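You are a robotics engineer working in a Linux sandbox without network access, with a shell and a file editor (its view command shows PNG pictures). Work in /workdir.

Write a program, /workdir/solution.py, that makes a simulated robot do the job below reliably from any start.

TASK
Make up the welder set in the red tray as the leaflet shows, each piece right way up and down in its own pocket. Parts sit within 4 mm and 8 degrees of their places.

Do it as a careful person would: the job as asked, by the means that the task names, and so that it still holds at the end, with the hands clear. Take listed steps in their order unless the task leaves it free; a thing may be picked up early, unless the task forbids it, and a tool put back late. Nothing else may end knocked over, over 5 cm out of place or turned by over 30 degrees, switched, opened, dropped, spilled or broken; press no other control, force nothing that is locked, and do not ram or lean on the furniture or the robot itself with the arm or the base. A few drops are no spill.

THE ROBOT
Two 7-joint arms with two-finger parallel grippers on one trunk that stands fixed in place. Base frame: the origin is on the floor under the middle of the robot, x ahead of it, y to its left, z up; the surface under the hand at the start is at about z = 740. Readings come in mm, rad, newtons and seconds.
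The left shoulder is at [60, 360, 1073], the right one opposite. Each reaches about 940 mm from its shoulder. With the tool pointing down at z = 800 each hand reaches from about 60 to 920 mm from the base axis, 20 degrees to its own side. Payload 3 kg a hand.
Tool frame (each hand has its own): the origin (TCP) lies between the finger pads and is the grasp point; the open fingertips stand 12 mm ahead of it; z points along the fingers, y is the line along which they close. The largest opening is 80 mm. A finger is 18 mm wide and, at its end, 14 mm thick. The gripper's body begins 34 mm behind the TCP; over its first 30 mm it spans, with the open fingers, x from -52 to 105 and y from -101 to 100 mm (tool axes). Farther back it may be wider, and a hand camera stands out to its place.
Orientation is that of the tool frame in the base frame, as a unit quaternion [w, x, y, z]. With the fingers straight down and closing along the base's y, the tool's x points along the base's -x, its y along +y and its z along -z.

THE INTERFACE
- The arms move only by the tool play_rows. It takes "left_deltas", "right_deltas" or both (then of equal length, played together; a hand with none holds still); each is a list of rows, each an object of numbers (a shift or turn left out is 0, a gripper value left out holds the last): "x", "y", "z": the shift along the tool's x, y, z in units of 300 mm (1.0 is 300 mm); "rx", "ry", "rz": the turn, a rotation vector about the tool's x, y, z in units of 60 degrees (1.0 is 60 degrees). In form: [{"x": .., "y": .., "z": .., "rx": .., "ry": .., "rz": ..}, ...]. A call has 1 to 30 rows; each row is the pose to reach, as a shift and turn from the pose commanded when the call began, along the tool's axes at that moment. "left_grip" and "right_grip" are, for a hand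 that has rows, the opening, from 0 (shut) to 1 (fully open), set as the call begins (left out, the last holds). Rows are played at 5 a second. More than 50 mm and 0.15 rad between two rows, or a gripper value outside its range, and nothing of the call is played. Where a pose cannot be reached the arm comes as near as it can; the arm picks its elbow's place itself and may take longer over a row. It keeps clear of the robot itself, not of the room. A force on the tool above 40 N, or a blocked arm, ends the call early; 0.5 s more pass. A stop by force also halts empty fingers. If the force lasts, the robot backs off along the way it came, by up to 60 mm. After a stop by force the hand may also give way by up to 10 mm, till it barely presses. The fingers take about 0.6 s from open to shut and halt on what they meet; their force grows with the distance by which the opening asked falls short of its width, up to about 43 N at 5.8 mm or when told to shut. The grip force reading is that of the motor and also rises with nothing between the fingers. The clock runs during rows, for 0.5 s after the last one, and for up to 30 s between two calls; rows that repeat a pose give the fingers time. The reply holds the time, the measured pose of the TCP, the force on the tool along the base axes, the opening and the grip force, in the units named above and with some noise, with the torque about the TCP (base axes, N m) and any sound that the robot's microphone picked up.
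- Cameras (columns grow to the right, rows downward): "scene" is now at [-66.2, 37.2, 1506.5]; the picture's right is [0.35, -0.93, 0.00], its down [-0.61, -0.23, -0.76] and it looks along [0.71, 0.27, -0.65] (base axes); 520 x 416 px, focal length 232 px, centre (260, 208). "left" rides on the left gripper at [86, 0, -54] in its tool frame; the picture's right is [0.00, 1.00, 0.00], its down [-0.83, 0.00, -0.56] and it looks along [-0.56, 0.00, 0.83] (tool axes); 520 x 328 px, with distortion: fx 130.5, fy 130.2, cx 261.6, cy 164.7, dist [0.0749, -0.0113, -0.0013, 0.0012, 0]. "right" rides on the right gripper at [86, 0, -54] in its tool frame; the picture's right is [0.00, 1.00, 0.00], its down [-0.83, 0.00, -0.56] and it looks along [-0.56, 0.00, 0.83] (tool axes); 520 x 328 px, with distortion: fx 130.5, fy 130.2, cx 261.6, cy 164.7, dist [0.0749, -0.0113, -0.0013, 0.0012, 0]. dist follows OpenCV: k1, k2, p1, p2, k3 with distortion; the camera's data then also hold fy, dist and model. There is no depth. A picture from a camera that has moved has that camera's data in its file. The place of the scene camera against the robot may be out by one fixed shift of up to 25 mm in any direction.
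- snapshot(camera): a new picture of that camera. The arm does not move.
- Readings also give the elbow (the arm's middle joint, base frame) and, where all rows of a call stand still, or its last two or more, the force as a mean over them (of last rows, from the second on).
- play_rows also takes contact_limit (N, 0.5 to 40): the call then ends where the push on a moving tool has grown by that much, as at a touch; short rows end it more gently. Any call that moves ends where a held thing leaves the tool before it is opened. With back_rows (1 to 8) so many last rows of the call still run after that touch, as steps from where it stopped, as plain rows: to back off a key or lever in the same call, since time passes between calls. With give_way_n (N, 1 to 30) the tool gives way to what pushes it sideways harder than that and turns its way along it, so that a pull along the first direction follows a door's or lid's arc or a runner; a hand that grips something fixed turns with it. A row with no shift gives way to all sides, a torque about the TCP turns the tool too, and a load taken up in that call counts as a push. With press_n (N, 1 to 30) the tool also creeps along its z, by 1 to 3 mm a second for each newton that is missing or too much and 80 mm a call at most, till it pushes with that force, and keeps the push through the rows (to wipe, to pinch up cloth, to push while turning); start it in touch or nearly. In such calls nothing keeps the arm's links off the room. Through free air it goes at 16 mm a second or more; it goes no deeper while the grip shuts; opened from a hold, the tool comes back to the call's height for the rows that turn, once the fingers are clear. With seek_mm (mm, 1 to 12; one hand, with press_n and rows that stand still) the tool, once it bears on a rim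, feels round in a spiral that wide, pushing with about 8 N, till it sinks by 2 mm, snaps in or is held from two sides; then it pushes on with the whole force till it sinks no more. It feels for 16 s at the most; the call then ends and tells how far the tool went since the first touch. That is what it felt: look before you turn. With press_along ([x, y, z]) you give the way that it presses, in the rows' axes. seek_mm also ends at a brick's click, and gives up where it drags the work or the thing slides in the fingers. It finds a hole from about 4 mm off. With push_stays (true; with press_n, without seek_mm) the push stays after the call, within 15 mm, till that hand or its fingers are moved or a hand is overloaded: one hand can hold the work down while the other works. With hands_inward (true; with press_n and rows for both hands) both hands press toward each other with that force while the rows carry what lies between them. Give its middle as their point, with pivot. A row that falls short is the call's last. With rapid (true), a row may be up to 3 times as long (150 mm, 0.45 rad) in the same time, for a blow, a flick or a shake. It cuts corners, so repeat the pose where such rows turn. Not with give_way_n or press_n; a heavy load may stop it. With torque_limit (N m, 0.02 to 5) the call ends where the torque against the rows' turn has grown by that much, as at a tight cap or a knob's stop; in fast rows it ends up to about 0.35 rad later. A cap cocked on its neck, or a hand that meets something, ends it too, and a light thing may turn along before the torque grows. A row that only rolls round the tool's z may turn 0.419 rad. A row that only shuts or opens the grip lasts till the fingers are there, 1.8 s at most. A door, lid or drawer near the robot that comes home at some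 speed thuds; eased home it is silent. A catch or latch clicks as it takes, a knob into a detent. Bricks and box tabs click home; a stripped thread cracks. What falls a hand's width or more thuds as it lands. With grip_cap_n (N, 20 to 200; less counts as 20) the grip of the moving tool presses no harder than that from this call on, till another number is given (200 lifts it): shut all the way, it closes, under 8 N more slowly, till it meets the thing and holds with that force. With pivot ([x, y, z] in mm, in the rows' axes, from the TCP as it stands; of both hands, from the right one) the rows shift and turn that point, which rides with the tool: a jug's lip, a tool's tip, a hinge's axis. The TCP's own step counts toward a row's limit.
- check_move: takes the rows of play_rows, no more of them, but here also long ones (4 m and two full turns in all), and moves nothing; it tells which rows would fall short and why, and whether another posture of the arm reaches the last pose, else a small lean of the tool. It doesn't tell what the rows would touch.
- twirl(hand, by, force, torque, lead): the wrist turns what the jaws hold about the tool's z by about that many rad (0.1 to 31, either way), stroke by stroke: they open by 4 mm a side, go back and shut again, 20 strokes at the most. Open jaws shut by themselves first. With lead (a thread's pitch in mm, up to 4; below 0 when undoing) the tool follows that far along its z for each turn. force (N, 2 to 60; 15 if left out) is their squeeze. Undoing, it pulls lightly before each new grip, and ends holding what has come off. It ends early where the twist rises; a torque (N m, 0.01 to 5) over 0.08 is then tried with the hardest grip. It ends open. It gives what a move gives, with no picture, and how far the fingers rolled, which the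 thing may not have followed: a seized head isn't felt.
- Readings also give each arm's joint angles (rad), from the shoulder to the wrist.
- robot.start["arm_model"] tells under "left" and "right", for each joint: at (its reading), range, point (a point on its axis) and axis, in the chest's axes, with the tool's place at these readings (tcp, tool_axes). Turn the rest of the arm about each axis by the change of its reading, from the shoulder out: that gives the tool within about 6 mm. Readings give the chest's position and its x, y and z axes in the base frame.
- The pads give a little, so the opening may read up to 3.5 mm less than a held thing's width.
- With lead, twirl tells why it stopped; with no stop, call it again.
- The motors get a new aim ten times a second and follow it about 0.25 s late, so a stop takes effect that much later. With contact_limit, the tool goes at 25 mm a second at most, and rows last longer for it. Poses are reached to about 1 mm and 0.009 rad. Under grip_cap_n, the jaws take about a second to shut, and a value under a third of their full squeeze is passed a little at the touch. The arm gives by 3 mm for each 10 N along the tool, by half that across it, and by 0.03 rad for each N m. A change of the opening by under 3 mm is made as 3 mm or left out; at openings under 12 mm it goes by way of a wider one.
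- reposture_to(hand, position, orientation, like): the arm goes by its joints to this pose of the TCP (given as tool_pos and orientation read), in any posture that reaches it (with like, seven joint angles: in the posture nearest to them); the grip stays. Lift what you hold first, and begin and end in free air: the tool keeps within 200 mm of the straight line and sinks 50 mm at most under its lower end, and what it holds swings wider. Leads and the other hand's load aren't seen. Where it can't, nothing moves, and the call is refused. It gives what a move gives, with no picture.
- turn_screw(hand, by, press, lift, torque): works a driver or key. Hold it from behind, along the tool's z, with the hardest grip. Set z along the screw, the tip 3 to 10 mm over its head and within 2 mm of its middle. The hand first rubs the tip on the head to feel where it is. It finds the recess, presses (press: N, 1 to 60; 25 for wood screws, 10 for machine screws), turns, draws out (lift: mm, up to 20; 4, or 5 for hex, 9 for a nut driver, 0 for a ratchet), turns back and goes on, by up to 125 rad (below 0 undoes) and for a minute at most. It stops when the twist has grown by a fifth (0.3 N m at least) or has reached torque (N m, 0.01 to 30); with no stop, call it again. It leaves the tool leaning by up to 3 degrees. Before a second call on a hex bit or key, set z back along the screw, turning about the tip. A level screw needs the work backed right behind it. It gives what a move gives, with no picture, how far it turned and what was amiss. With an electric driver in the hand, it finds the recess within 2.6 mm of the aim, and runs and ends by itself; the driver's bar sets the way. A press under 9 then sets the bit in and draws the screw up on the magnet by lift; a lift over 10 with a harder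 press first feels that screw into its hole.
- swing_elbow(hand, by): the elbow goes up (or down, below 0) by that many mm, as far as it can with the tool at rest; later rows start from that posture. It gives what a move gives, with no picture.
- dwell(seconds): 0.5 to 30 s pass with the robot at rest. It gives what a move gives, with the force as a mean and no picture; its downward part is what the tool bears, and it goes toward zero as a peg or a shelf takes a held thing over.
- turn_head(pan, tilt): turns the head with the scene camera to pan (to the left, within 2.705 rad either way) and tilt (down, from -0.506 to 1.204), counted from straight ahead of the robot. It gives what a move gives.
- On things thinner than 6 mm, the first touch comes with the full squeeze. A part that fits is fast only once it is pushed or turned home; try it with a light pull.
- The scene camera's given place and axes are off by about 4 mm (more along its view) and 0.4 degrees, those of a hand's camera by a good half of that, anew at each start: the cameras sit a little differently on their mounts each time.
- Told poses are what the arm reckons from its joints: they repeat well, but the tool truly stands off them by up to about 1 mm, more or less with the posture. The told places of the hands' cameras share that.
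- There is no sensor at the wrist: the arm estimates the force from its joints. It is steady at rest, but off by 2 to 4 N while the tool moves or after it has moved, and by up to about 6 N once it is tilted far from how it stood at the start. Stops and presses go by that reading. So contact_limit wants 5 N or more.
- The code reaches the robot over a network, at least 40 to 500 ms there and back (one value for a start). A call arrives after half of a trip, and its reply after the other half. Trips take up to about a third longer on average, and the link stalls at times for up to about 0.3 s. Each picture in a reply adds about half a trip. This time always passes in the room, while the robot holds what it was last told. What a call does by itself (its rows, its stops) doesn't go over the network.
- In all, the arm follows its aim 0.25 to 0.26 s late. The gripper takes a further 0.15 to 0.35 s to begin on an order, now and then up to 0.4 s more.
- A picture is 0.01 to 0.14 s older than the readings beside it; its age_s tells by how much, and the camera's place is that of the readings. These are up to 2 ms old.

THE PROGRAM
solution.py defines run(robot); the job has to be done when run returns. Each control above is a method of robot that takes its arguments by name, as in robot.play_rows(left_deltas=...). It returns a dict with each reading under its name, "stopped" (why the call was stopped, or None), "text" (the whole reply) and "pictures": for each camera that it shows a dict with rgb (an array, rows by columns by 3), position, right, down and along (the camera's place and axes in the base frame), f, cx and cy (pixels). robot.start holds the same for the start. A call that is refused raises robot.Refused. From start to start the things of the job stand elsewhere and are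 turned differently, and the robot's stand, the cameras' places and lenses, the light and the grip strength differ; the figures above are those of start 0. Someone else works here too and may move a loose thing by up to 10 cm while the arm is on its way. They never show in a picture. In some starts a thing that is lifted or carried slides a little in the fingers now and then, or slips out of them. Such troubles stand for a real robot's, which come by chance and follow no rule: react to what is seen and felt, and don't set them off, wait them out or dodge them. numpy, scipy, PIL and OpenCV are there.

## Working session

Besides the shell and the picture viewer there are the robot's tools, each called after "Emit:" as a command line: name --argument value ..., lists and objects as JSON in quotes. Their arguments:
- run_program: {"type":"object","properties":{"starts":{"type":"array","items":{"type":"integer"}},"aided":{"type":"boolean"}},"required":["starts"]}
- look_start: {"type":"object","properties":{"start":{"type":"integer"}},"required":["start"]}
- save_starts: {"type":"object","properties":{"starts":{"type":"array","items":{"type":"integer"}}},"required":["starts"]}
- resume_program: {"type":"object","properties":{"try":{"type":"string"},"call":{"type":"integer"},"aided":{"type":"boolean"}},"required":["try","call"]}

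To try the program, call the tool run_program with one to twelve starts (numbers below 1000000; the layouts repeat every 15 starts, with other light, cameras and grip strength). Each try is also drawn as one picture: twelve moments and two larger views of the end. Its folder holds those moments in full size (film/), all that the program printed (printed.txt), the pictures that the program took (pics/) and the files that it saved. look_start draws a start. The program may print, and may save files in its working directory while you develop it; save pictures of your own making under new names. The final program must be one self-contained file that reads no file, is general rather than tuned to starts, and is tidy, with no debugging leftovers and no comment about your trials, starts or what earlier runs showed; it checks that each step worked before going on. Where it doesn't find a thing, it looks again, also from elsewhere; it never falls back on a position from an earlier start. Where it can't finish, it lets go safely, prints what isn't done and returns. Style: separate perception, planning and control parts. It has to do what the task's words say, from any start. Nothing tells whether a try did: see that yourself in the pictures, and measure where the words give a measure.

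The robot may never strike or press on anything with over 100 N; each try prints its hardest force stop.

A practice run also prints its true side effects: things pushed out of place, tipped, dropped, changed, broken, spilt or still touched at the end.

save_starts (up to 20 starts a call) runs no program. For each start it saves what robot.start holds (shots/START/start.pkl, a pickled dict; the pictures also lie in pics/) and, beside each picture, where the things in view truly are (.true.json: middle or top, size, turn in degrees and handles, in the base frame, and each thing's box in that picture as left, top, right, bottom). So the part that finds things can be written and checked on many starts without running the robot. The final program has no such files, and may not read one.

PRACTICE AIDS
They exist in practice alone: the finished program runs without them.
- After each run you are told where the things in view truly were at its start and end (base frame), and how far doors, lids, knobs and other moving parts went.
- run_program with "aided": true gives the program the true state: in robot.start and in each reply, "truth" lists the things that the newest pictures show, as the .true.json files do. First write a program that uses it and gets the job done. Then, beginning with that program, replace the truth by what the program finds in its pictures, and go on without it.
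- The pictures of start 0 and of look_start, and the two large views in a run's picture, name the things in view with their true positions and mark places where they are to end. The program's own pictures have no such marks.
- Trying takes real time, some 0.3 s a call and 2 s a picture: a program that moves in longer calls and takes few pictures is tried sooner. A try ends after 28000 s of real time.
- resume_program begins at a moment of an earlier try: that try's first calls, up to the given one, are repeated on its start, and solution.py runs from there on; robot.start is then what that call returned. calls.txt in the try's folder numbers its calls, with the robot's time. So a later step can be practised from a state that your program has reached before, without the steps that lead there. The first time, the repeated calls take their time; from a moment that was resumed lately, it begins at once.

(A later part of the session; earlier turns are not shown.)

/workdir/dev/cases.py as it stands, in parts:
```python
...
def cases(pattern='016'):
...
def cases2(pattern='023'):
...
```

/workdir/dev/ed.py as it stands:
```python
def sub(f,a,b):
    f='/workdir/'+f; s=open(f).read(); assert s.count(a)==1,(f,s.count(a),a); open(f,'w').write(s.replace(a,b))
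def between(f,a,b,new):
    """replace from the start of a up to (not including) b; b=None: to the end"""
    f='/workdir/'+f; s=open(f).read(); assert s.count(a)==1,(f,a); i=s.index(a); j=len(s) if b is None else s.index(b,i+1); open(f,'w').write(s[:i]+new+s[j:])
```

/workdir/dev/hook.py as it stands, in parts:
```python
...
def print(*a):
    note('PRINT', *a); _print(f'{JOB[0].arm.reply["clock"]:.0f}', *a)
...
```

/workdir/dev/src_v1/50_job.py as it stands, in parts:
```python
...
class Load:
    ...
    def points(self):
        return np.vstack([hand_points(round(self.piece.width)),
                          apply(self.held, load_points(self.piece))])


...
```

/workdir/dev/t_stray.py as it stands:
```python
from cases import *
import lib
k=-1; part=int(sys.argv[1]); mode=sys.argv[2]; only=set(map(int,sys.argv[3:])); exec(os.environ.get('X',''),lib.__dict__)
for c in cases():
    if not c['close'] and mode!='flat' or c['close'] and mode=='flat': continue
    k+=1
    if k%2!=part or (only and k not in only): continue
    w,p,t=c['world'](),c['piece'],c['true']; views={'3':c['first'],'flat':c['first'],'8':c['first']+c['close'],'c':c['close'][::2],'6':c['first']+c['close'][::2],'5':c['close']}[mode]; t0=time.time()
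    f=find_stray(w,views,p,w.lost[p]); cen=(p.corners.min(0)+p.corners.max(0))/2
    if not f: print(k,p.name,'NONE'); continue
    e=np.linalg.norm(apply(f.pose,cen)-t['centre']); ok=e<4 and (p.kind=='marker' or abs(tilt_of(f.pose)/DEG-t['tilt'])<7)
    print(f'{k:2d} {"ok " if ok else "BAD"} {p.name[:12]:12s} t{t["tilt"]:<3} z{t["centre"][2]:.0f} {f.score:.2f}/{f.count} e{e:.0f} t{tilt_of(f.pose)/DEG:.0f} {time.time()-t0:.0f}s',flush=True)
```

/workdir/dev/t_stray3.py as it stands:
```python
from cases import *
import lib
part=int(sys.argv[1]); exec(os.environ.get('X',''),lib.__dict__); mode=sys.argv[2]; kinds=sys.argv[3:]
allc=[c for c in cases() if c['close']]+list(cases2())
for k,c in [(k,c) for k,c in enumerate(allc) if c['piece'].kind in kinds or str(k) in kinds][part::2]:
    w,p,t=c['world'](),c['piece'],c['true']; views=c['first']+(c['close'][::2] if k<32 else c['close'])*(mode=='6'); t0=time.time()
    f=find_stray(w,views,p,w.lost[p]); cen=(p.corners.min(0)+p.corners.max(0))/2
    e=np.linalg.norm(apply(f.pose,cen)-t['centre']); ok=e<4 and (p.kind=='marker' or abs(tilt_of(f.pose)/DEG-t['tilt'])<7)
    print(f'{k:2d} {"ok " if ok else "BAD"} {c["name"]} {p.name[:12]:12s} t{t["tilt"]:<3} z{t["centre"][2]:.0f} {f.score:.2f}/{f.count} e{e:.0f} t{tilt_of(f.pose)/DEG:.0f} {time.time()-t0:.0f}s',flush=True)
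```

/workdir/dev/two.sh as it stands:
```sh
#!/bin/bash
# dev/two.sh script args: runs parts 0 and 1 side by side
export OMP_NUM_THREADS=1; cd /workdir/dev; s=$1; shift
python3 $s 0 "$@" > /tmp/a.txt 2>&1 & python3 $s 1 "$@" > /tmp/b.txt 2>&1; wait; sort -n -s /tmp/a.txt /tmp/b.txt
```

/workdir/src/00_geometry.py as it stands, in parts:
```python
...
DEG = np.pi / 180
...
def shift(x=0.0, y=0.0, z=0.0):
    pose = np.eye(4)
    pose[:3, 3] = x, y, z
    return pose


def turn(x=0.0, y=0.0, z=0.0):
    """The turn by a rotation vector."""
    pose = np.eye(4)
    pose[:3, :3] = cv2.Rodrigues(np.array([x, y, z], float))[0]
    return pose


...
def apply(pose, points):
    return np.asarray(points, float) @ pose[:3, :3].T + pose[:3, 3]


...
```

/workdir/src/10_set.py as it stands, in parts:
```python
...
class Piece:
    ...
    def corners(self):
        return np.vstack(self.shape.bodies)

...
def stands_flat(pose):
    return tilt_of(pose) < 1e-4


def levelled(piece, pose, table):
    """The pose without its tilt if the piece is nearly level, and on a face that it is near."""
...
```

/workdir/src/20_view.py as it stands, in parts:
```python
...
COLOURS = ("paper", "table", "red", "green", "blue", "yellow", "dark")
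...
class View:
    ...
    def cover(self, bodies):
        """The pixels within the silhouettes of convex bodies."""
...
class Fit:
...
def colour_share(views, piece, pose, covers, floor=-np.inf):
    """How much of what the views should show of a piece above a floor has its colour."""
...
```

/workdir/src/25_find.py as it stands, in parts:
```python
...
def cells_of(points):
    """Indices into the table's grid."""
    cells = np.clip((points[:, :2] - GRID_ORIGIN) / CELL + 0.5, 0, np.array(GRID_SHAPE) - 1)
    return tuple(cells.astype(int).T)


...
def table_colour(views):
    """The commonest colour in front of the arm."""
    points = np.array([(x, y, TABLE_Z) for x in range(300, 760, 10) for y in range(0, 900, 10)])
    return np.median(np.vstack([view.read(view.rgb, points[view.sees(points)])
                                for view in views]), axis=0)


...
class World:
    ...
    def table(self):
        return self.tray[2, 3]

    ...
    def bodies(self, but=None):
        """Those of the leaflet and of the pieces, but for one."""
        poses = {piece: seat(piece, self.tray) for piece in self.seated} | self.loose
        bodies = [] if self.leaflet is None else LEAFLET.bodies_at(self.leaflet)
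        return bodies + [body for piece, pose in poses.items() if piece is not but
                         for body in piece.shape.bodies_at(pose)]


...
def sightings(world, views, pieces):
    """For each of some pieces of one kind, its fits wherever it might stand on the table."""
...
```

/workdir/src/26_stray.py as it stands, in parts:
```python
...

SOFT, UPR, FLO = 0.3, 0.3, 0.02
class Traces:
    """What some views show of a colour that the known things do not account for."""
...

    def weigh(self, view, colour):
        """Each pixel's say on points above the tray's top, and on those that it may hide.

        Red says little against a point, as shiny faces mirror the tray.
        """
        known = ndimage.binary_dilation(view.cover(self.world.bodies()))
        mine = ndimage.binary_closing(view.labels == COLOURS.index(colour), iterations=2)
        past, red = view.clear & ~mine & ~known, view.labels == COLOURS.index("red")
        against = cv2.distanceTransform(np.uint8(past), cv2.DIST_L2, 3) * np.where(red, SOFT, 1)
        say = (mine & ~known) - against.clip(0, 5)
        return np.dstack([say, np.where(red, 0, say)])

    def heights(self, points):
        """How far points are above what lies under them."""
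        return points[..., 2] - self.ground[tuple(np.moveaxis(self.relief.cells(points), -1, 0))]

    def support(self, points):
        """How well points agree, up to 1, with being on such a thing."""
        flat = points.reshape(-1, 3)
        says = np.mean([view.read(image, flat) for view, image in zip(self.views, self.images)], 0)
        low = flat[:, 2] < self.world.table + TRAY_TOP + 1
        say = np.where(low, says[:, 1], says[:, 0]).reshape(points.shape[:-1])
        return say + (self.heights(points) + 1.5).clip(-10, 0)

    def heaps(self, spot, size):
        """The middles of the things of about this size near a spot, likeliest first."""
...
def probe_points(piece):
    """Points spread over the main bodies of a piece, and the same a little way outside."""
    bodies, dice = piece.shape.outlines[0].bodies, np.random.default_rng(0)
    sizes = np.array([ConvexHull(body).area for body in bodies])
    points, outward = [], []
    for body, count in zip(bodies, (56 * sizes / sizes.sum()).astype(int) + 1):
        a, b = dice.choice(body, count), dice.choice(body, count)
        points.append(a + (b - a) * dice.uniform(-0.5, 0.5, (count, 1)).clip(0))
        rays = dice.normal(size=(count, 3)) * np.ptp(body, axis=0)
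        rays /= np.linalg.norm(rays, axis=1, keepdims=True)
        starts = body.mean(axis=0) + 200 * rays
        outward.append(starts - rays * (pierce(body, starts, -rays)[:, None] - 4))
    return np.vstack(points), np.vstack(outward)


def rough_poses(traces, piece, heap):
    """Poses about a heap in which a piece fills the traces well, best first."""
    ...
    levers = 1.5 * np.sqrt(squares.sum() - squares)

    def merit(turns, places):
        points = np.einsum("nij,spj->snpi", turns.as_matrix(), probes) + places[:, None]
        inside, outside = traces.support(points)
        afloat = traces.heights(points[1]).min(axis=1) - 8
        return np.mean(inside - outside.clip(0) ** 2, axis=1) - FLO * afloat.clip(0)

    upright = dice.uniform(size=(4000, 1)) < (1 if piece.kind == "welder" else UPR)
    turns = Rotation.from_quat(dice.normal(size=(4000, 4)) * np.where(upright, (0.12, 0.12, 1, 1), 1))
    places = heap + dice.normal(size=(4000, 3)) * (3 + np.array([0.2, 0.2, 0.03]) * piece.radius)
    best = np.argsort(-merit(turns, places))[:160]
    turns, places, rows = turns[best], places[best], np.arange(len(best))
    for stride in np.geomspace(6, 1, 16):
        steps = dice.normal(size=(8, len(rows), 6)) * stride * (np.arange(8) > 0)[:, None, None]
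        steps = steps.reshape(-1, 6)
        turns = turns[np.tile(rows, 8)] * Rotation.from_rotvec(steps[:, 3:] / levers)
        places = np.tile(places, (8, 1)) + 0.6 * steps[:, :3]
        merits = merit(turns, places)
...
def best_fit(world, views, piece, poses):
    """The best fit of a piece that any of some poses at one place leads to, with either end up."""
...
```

View /workdir/v/m1.png

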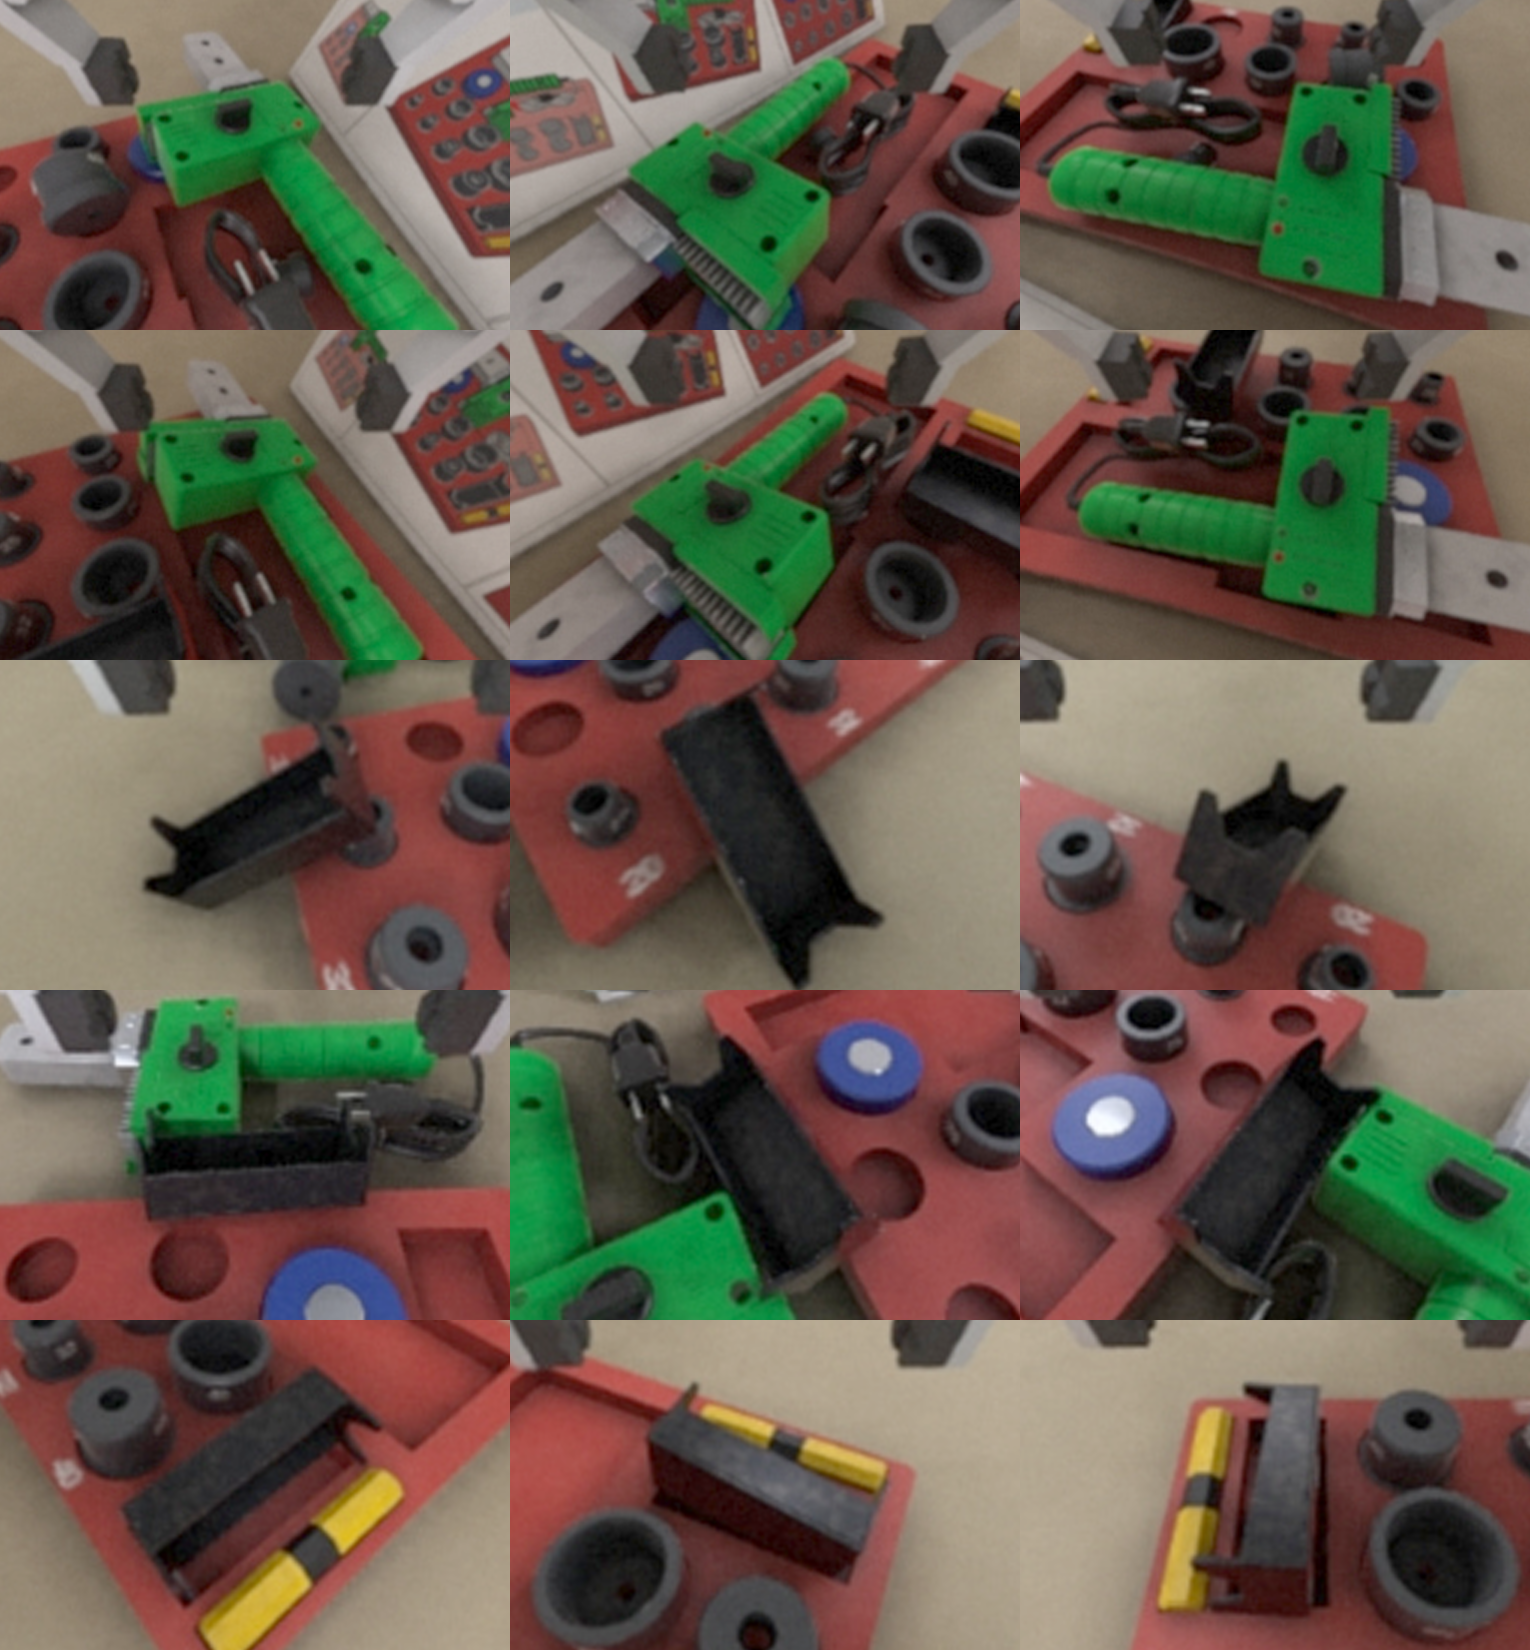

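```bash
cd /workdir/dev; cat > t_o.py <<'E'
from cases import *
allc=[c for c in cases() if c['close']]+list(cases2()); ims=[]
for k in map(int,sys.argv[1:]):
    c=allc[k]; w,p,t,V=c['world'](),c['piece'],c['true'],c['first']; cen=(p.corners.min(0)+p.corners.max(0))/2
    tr=Traces(w,V,p.colour); H=tr.heaps(w.lost[p],min(p.radius,35))
    true=best_fit(w,V,p,[shift(*t['centre'])@turn(z=t['yaw']*DEG)@shift(*-cen)]).pose
    P=np.array(probe_points(p))
    for q in [true]+rough_poses(tr,p,H[0])[:2]:
        pts=apply(q,P); i,o=tr.support(pts); h=tr.heights(pts)
        print(k,'in',i.mean().round(2),'out',(o.clip(0)**2).mean().round(2),'sunk',(h[0]+1.5).clip(-10,0).mean().round(2),'float',h[1].min().round(),np.sort(i)[::6].round(1))
    print('   centre offset',apply(true,P[0].mean(0))-H[0])
E
python3 t_o.py 10 42 3 27
```

```text
10 in 0.18 out 0.23 sunk 0.0 float 5.0 [-2.4 -1.  -0.3  0.   0.3  0.7  0.7  1.   1.   1. ]
10 in 0.37 out 0.21 sunk 0.0 float -4.0 [-3.   0.   0.   0.   0.   0.3  1.   1.   1.   1. ]
10 in 0.29 out 0.17 sunk 0.0 float -1.0 [-1.7 -0.1  0.   0.   0.   0.3  0.3  1.   1.   1. ]
   centre offset [-11.75 -40.12   7.78]
42 in 0.2 out 0.4 sunk 0.0 float 5.0 [-2.3 -0.6 -0.3  0.1  0.3  0.3  0.3  1.   1.   1. ]
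42 in 0.32 out 0.2 sunk 0.0 float -0.0 [-2.  -0.1  0.   0.   0.   0.3  1.   1.   1.   1. ]
42 in 0.23 out 0.12 sunk 0.0 float 3.0 [-1.7 -0.1  0.   0.   0.   0.   0.3  1.   1.   1. ]
   centre offset [-15.18 -39.82   5.88]
3 in -0.1 out 0.42 sunk -0.18 float -5.0 [-2.2 -0.6 -0.6 -0.5 -0.2  0.   0.   0.3  1.   1. ]
3 in 0.46 out 0.33 sunk 0.0 float -6.0 [-1.3  0.   0.   0.   0.   1.   1.   1.   1.   1. ]
3 in 0.41 out 0.31 sunk 0.0 float 0.0 [-3.  -0.1  0.   0.   0.   1.   1.   1.   1.   1. ]
   centre offset [-3.11 -2.87 -4.7 ]
27 in -0.07 out 0.26 sunk 0.0 float -2.0 [-1.1 -1.  -0.7 -0.3  0.   0.   0.   0.2  0.7  1. ]
27 in 0.51 out 0.25 sunk 0.0 float -24.0 [-1.6  0.   0.   0.3  0.7  0.7  0.7  0.7  1.   1. ]
27 in 0.52 out 0.27 sunk 0.0 float -12.0 [0.  0.  0.  0.7 0.7 0.7 0.7 0.7 0.7 1. ]
   centre offset [11.4   1.26 -6.01]
```

```bash
cd /workdir/dev; python3 - <<'E'
from ed import *
sub('src/26_stray.py','''        against = cv2.distanceTransform(np.uint8(past), cv2.DIST_L2, 3) * np.where(red, SOFT, 1)
''','''        dim = view.rgb[..., 1] < DIM * view.camera.table_colour[1]
        against = cv2.distanceTransform(np.uint8(past), cv2.DIST_L2, 3) * np.where(red | dim, SOFT, 1)
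''')
sub('src/26_stray.py','''        points.append(a + (b - a) * dice.uniform(-0.5, 0.5, (count, 1)).clip(0))
''','''        spots = a + (b - a) * dice.uniform(-0.5, 0.5, (count, 1)).clip(0)
        points.append(spots + (body.mean(axis=0) - spots) * PULL)
''')
sub('src/26_stray.py','SOFT, UPR, FLO = 0.3, 0.3, 0.02','SOFT, UPR, FLO, DIM, PULL = 0.3, 0.3, 0.02, 0.6, 0.1')
E
for X in 'PULL=0' 'PULL=.1' 'PULL=.2' ; do echo $X; X=$X ./two.sh t_stray3.py 3 stand welder; done
```

```text
PULL=0
 3 ok  31:152 welder stand t34  z782 0.60/274 e2 t34 8s
 4 ok  31:165 pipe welder  t5   z808 0.73/724 e2 t5 13s
10 BAD 33:180 pipe welder  t8   z798 -0.06/219 e59 t160 5s
16 ok  35:195 pipe welder  t16  z792 0.73/715 e3 t16 14s
23 ok  36:203 pipe welder  t23  z795 0.72/658 e1 t23 6s
27 ok  39:153 welder stand t26  z779 0.73/174 e3 t21 8s
41 ok  18:104 welder stand t6   z809 0.60/202 e1 t5 8s
42 ok  18:119 pipe welder  t18  z793 0.73/725 e1 t18 5s
59 ok  20:144 welder stand t8   z804 0.71/198 e1 t6 8s
60 ok  20:230 pipe welder  t12  z800 0.72/694 e1 t12 14s
63 BAD 20:302 welder stand t40  z791 0.50/158 e17 t139 8s
73 ok  28:170 welder stand t90  z777 0.57/305 e1 t92 8s
74 ok  28:179 welder stand t0   z759 0.86/297 e1 t0 8s
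PULL=.1
 3 ok  31:152 welder stand t34  z782 0.62/276 e2 t34 9s
 4 ok  31:165 pipe welder  t5   z808 0.73/724 e2 t5 15s
10 ok  33:180 pipe welder  t8   z798 0.73/688 e1 t8 6s
16 ok  35:195 pipe welder  t16  z792 0.73/715 e3 t16 15s
23 ok  36:203 pipe welder  t23  z795 0.72/658 e1 t23 6s
27 ok  39:153 welder stand t26  z779 0.73/174 e2 t21 9s
41 ok  18:104 welder stand t6   z809 0.60/202 e1 t5 9s
42 ok  18:119 pipe welder  t18  z793 0.73/725 e1 t18 6s
59 ok  20:144 welder stand t8   z804 0.72/196 e1 t6 9s
60 ok  20:230 pipe welder  t12  z800 0.72/694 e1 t12 14s
63 BAD 20:302 welder stand t40  z791 0.53/157 e8 t19 8s
73 BAD 28:170 welder stand t90  z777 0.47/248 e12 t176 8s
74 ok  28:179 welder stand t0   z759 0.86/297 e1 t0 8s
PULL=.2
 3 ok  31:152 welder stand t34  z782 0.61/273 e2 t34 8s
 4 ok  31:165 pipe welder  t5   z808 0.73/723 e2 t5 14s
10 ok  33:180 pipe welder  t8   z798 0.73/688 e1 t8 6s
16 ok  35:195 pipe welder  t16  z792 0.73/715 e3 t16 16s
23 ok  36:203 pipe welder  t23  z795 0.72/658 e1 t23 6s
27 ok  39:153 welder stand t26  z779 0.74/174 e3 t21 9s
41 ok  18:104 welder stand t6   z809 0.60/202 e1 t5 9s
42 BAD 18:119 pipe welder  t18  z793 0.36/737 e10 t9 6s
59 ok  20:144 welder stand t8   z804 0.71/198 e1 t6 9s
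60 ok  20:230 pipe welder  t12  z800 0.72/694 e1 t12 15s
63 ok  20:302 welder stand t40  z791 0.60/173 e1 t41 9s
73 ok  28:170 welder stand t90  z777 0.56/303 e1 t92 8s
74 ok  28:179 welder stand t0   z759 0.86/297 e1 t0 9s
```

```bash
cd /workdir/dev; python3 - <<'E'
from ed import *
between('src/26_stray.py','def find_stray','def likeliest_stray','''def unlikeliness(traces, piece, pose):
    """What counts against a pose: hanging in the air, being off the table or amid the clutter."""
    world, middle = traces.world, apply(pose, [piece.middle])
    afloat = traces.heights(apply(pose, probe_points(piece)[1])).min() > 14
    cluttered = not stands_flat(pose) and world.clutter[cells_of(middle)].item() > 0
    return 0.3 * afloat + 0.2 * cluttered + (middle[0, 0] < world.front_edge + 20)


def find_stray(world, views, piece, spot):
    """The likeliest fit of a piece near a spot."""
    traces = Traces(world, views, piece.colour)
    starts = [rough_poses(traces, piece, heap)
              for heap in traces.heaps(spot, min(piece.radius, 35))[:3]]
    starts += [[fit.pose] for fit in sightings(world, views, [piece])[piece] if fit.score > 0.42]
    fits = [best_fit(world, views, piece, poses) for poses in starts]
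    for fit in fits:
        fit.score *= min(1, fit.count / 60)
        fit.score -= max(0.6 - colour_share(views, piece, fit.pose, world.bodies()), 0)
        fit.pose = levelled(piece, fit.pose, world.table)
        fit.score -= unlikeliness(traces, piece, fit.pose)
    return max(fits, key=lambda fit: fit.score, default=Fit(shift(*spot), 0.0, 0))


''')
E
X='PULL=.12' ./two.sh t_stray3.py 3 stand welder die tape marker > /tmp/n3.txt; grep -c ok /tmp/n3.txt; grep BAD /tmp/n3.txt
```

```text
71
19 BAD 36:77 20 mm spigot t100 z766 0.48/119 e2 t109 5s
25 BAD 39:67 20 mm spigot t100 z762 0.46/134 e4 t64 7s
30 BAD 43:54 40 mm socket t52  z787 0.37/206 e8 t138 7s
73 BAD 28:170 welder stand t90  z777 0.40/306 e4 t57 7s
```

```bash
cd /workdir/dev; X='PULL=.12' ./two.sh t_stray3.py 6 stand welder die tape marker > /tmp/n6.txt; grep -c ok /tmp/n6.txt; grep BAD /tmp/n6.txt
```

```text
73
25 BAD 39:67 20 mm spigot t100 z762 0.41/166 e127 t75 15s
27 BAD 39:153 welder stand t26  z779 0.39/378 e10 t130 11s
```

```bash
cd /workdir/dev; python3 - <<'E'
from ed import *
sub('src/26_stray.py','SOFT, UPR, FLO, DIM, PULL = 0.3, 0.3, 0.02, 0.6, 0.1\n','')
between('src/26_stray.py','    def weigh(self','    def heights','''    def weigh(self, view, colour):
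        """Each pixel's say on points above the tray's top, and on those that it may hide.

        A dim pixel says little against a point, as shiny faces mirror the tray and the table.
        """
        known = ndimage.binary_dilation(view.cover(self.world.bodies()))
        mine = ndimage.binary_closing(view.labels == COLOURS.index(colour), iterations=2)
        red = view.labels == COLOURS.index("red")
        dim = red | (view.rgb[..., 1] < 0.6 * view.camera.table_colour[1])
        against = cv2.distanceTransform(np.uint8(view.clear & ~mine & ~known), cv2.DIST_L2, 3)
        say = (mine & ~known) - np.minimum(against * np.where(dim, 0.3, 1), 5)
        return np.dstack([say, np.where(red, 0, say)])

''')
sub('src/26_stray.py','''        points.append(spots + (body.mean(axis=0) - spots) * PULL)''','''        points.append(0.88 * spots + 0.12 * body.mean(axis=0))''')
sub('src/26_stray.py','- FLO * afloat.clip(0)','- afloat.clip(0) / 50')
sub('src/26_stray.py','''    upright = dice.uniform(size=(4000, 1)) < (1 if piece.kind == "welder" else UPR)
    turns = Rotation.from_quat(dice.normal(size=(4000, 4)) * np.where(upright, (0.12, 0.12, 1, 1), 1))
''','''    upright = dice.uniform(size=(4000, 1)) < (1 if piece.kind == "welder" else 0.3)
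    scales = np.where(upright, (0.12, 0.12, 1, 1), 1)
    turns = Rotation.from_quat(dice.normal(size=(4000, 4)) * scales)
''')
E
./two.sh t_stray.py flat > /tmp/f.txt; grep -c ok /tmp/f.txt; grep BAD /tmp/f.txt; cd ..; awk 'length>100' src/*.py; dev/build.sh dev/hook.py
```

```text
35
2156 solution.py
```

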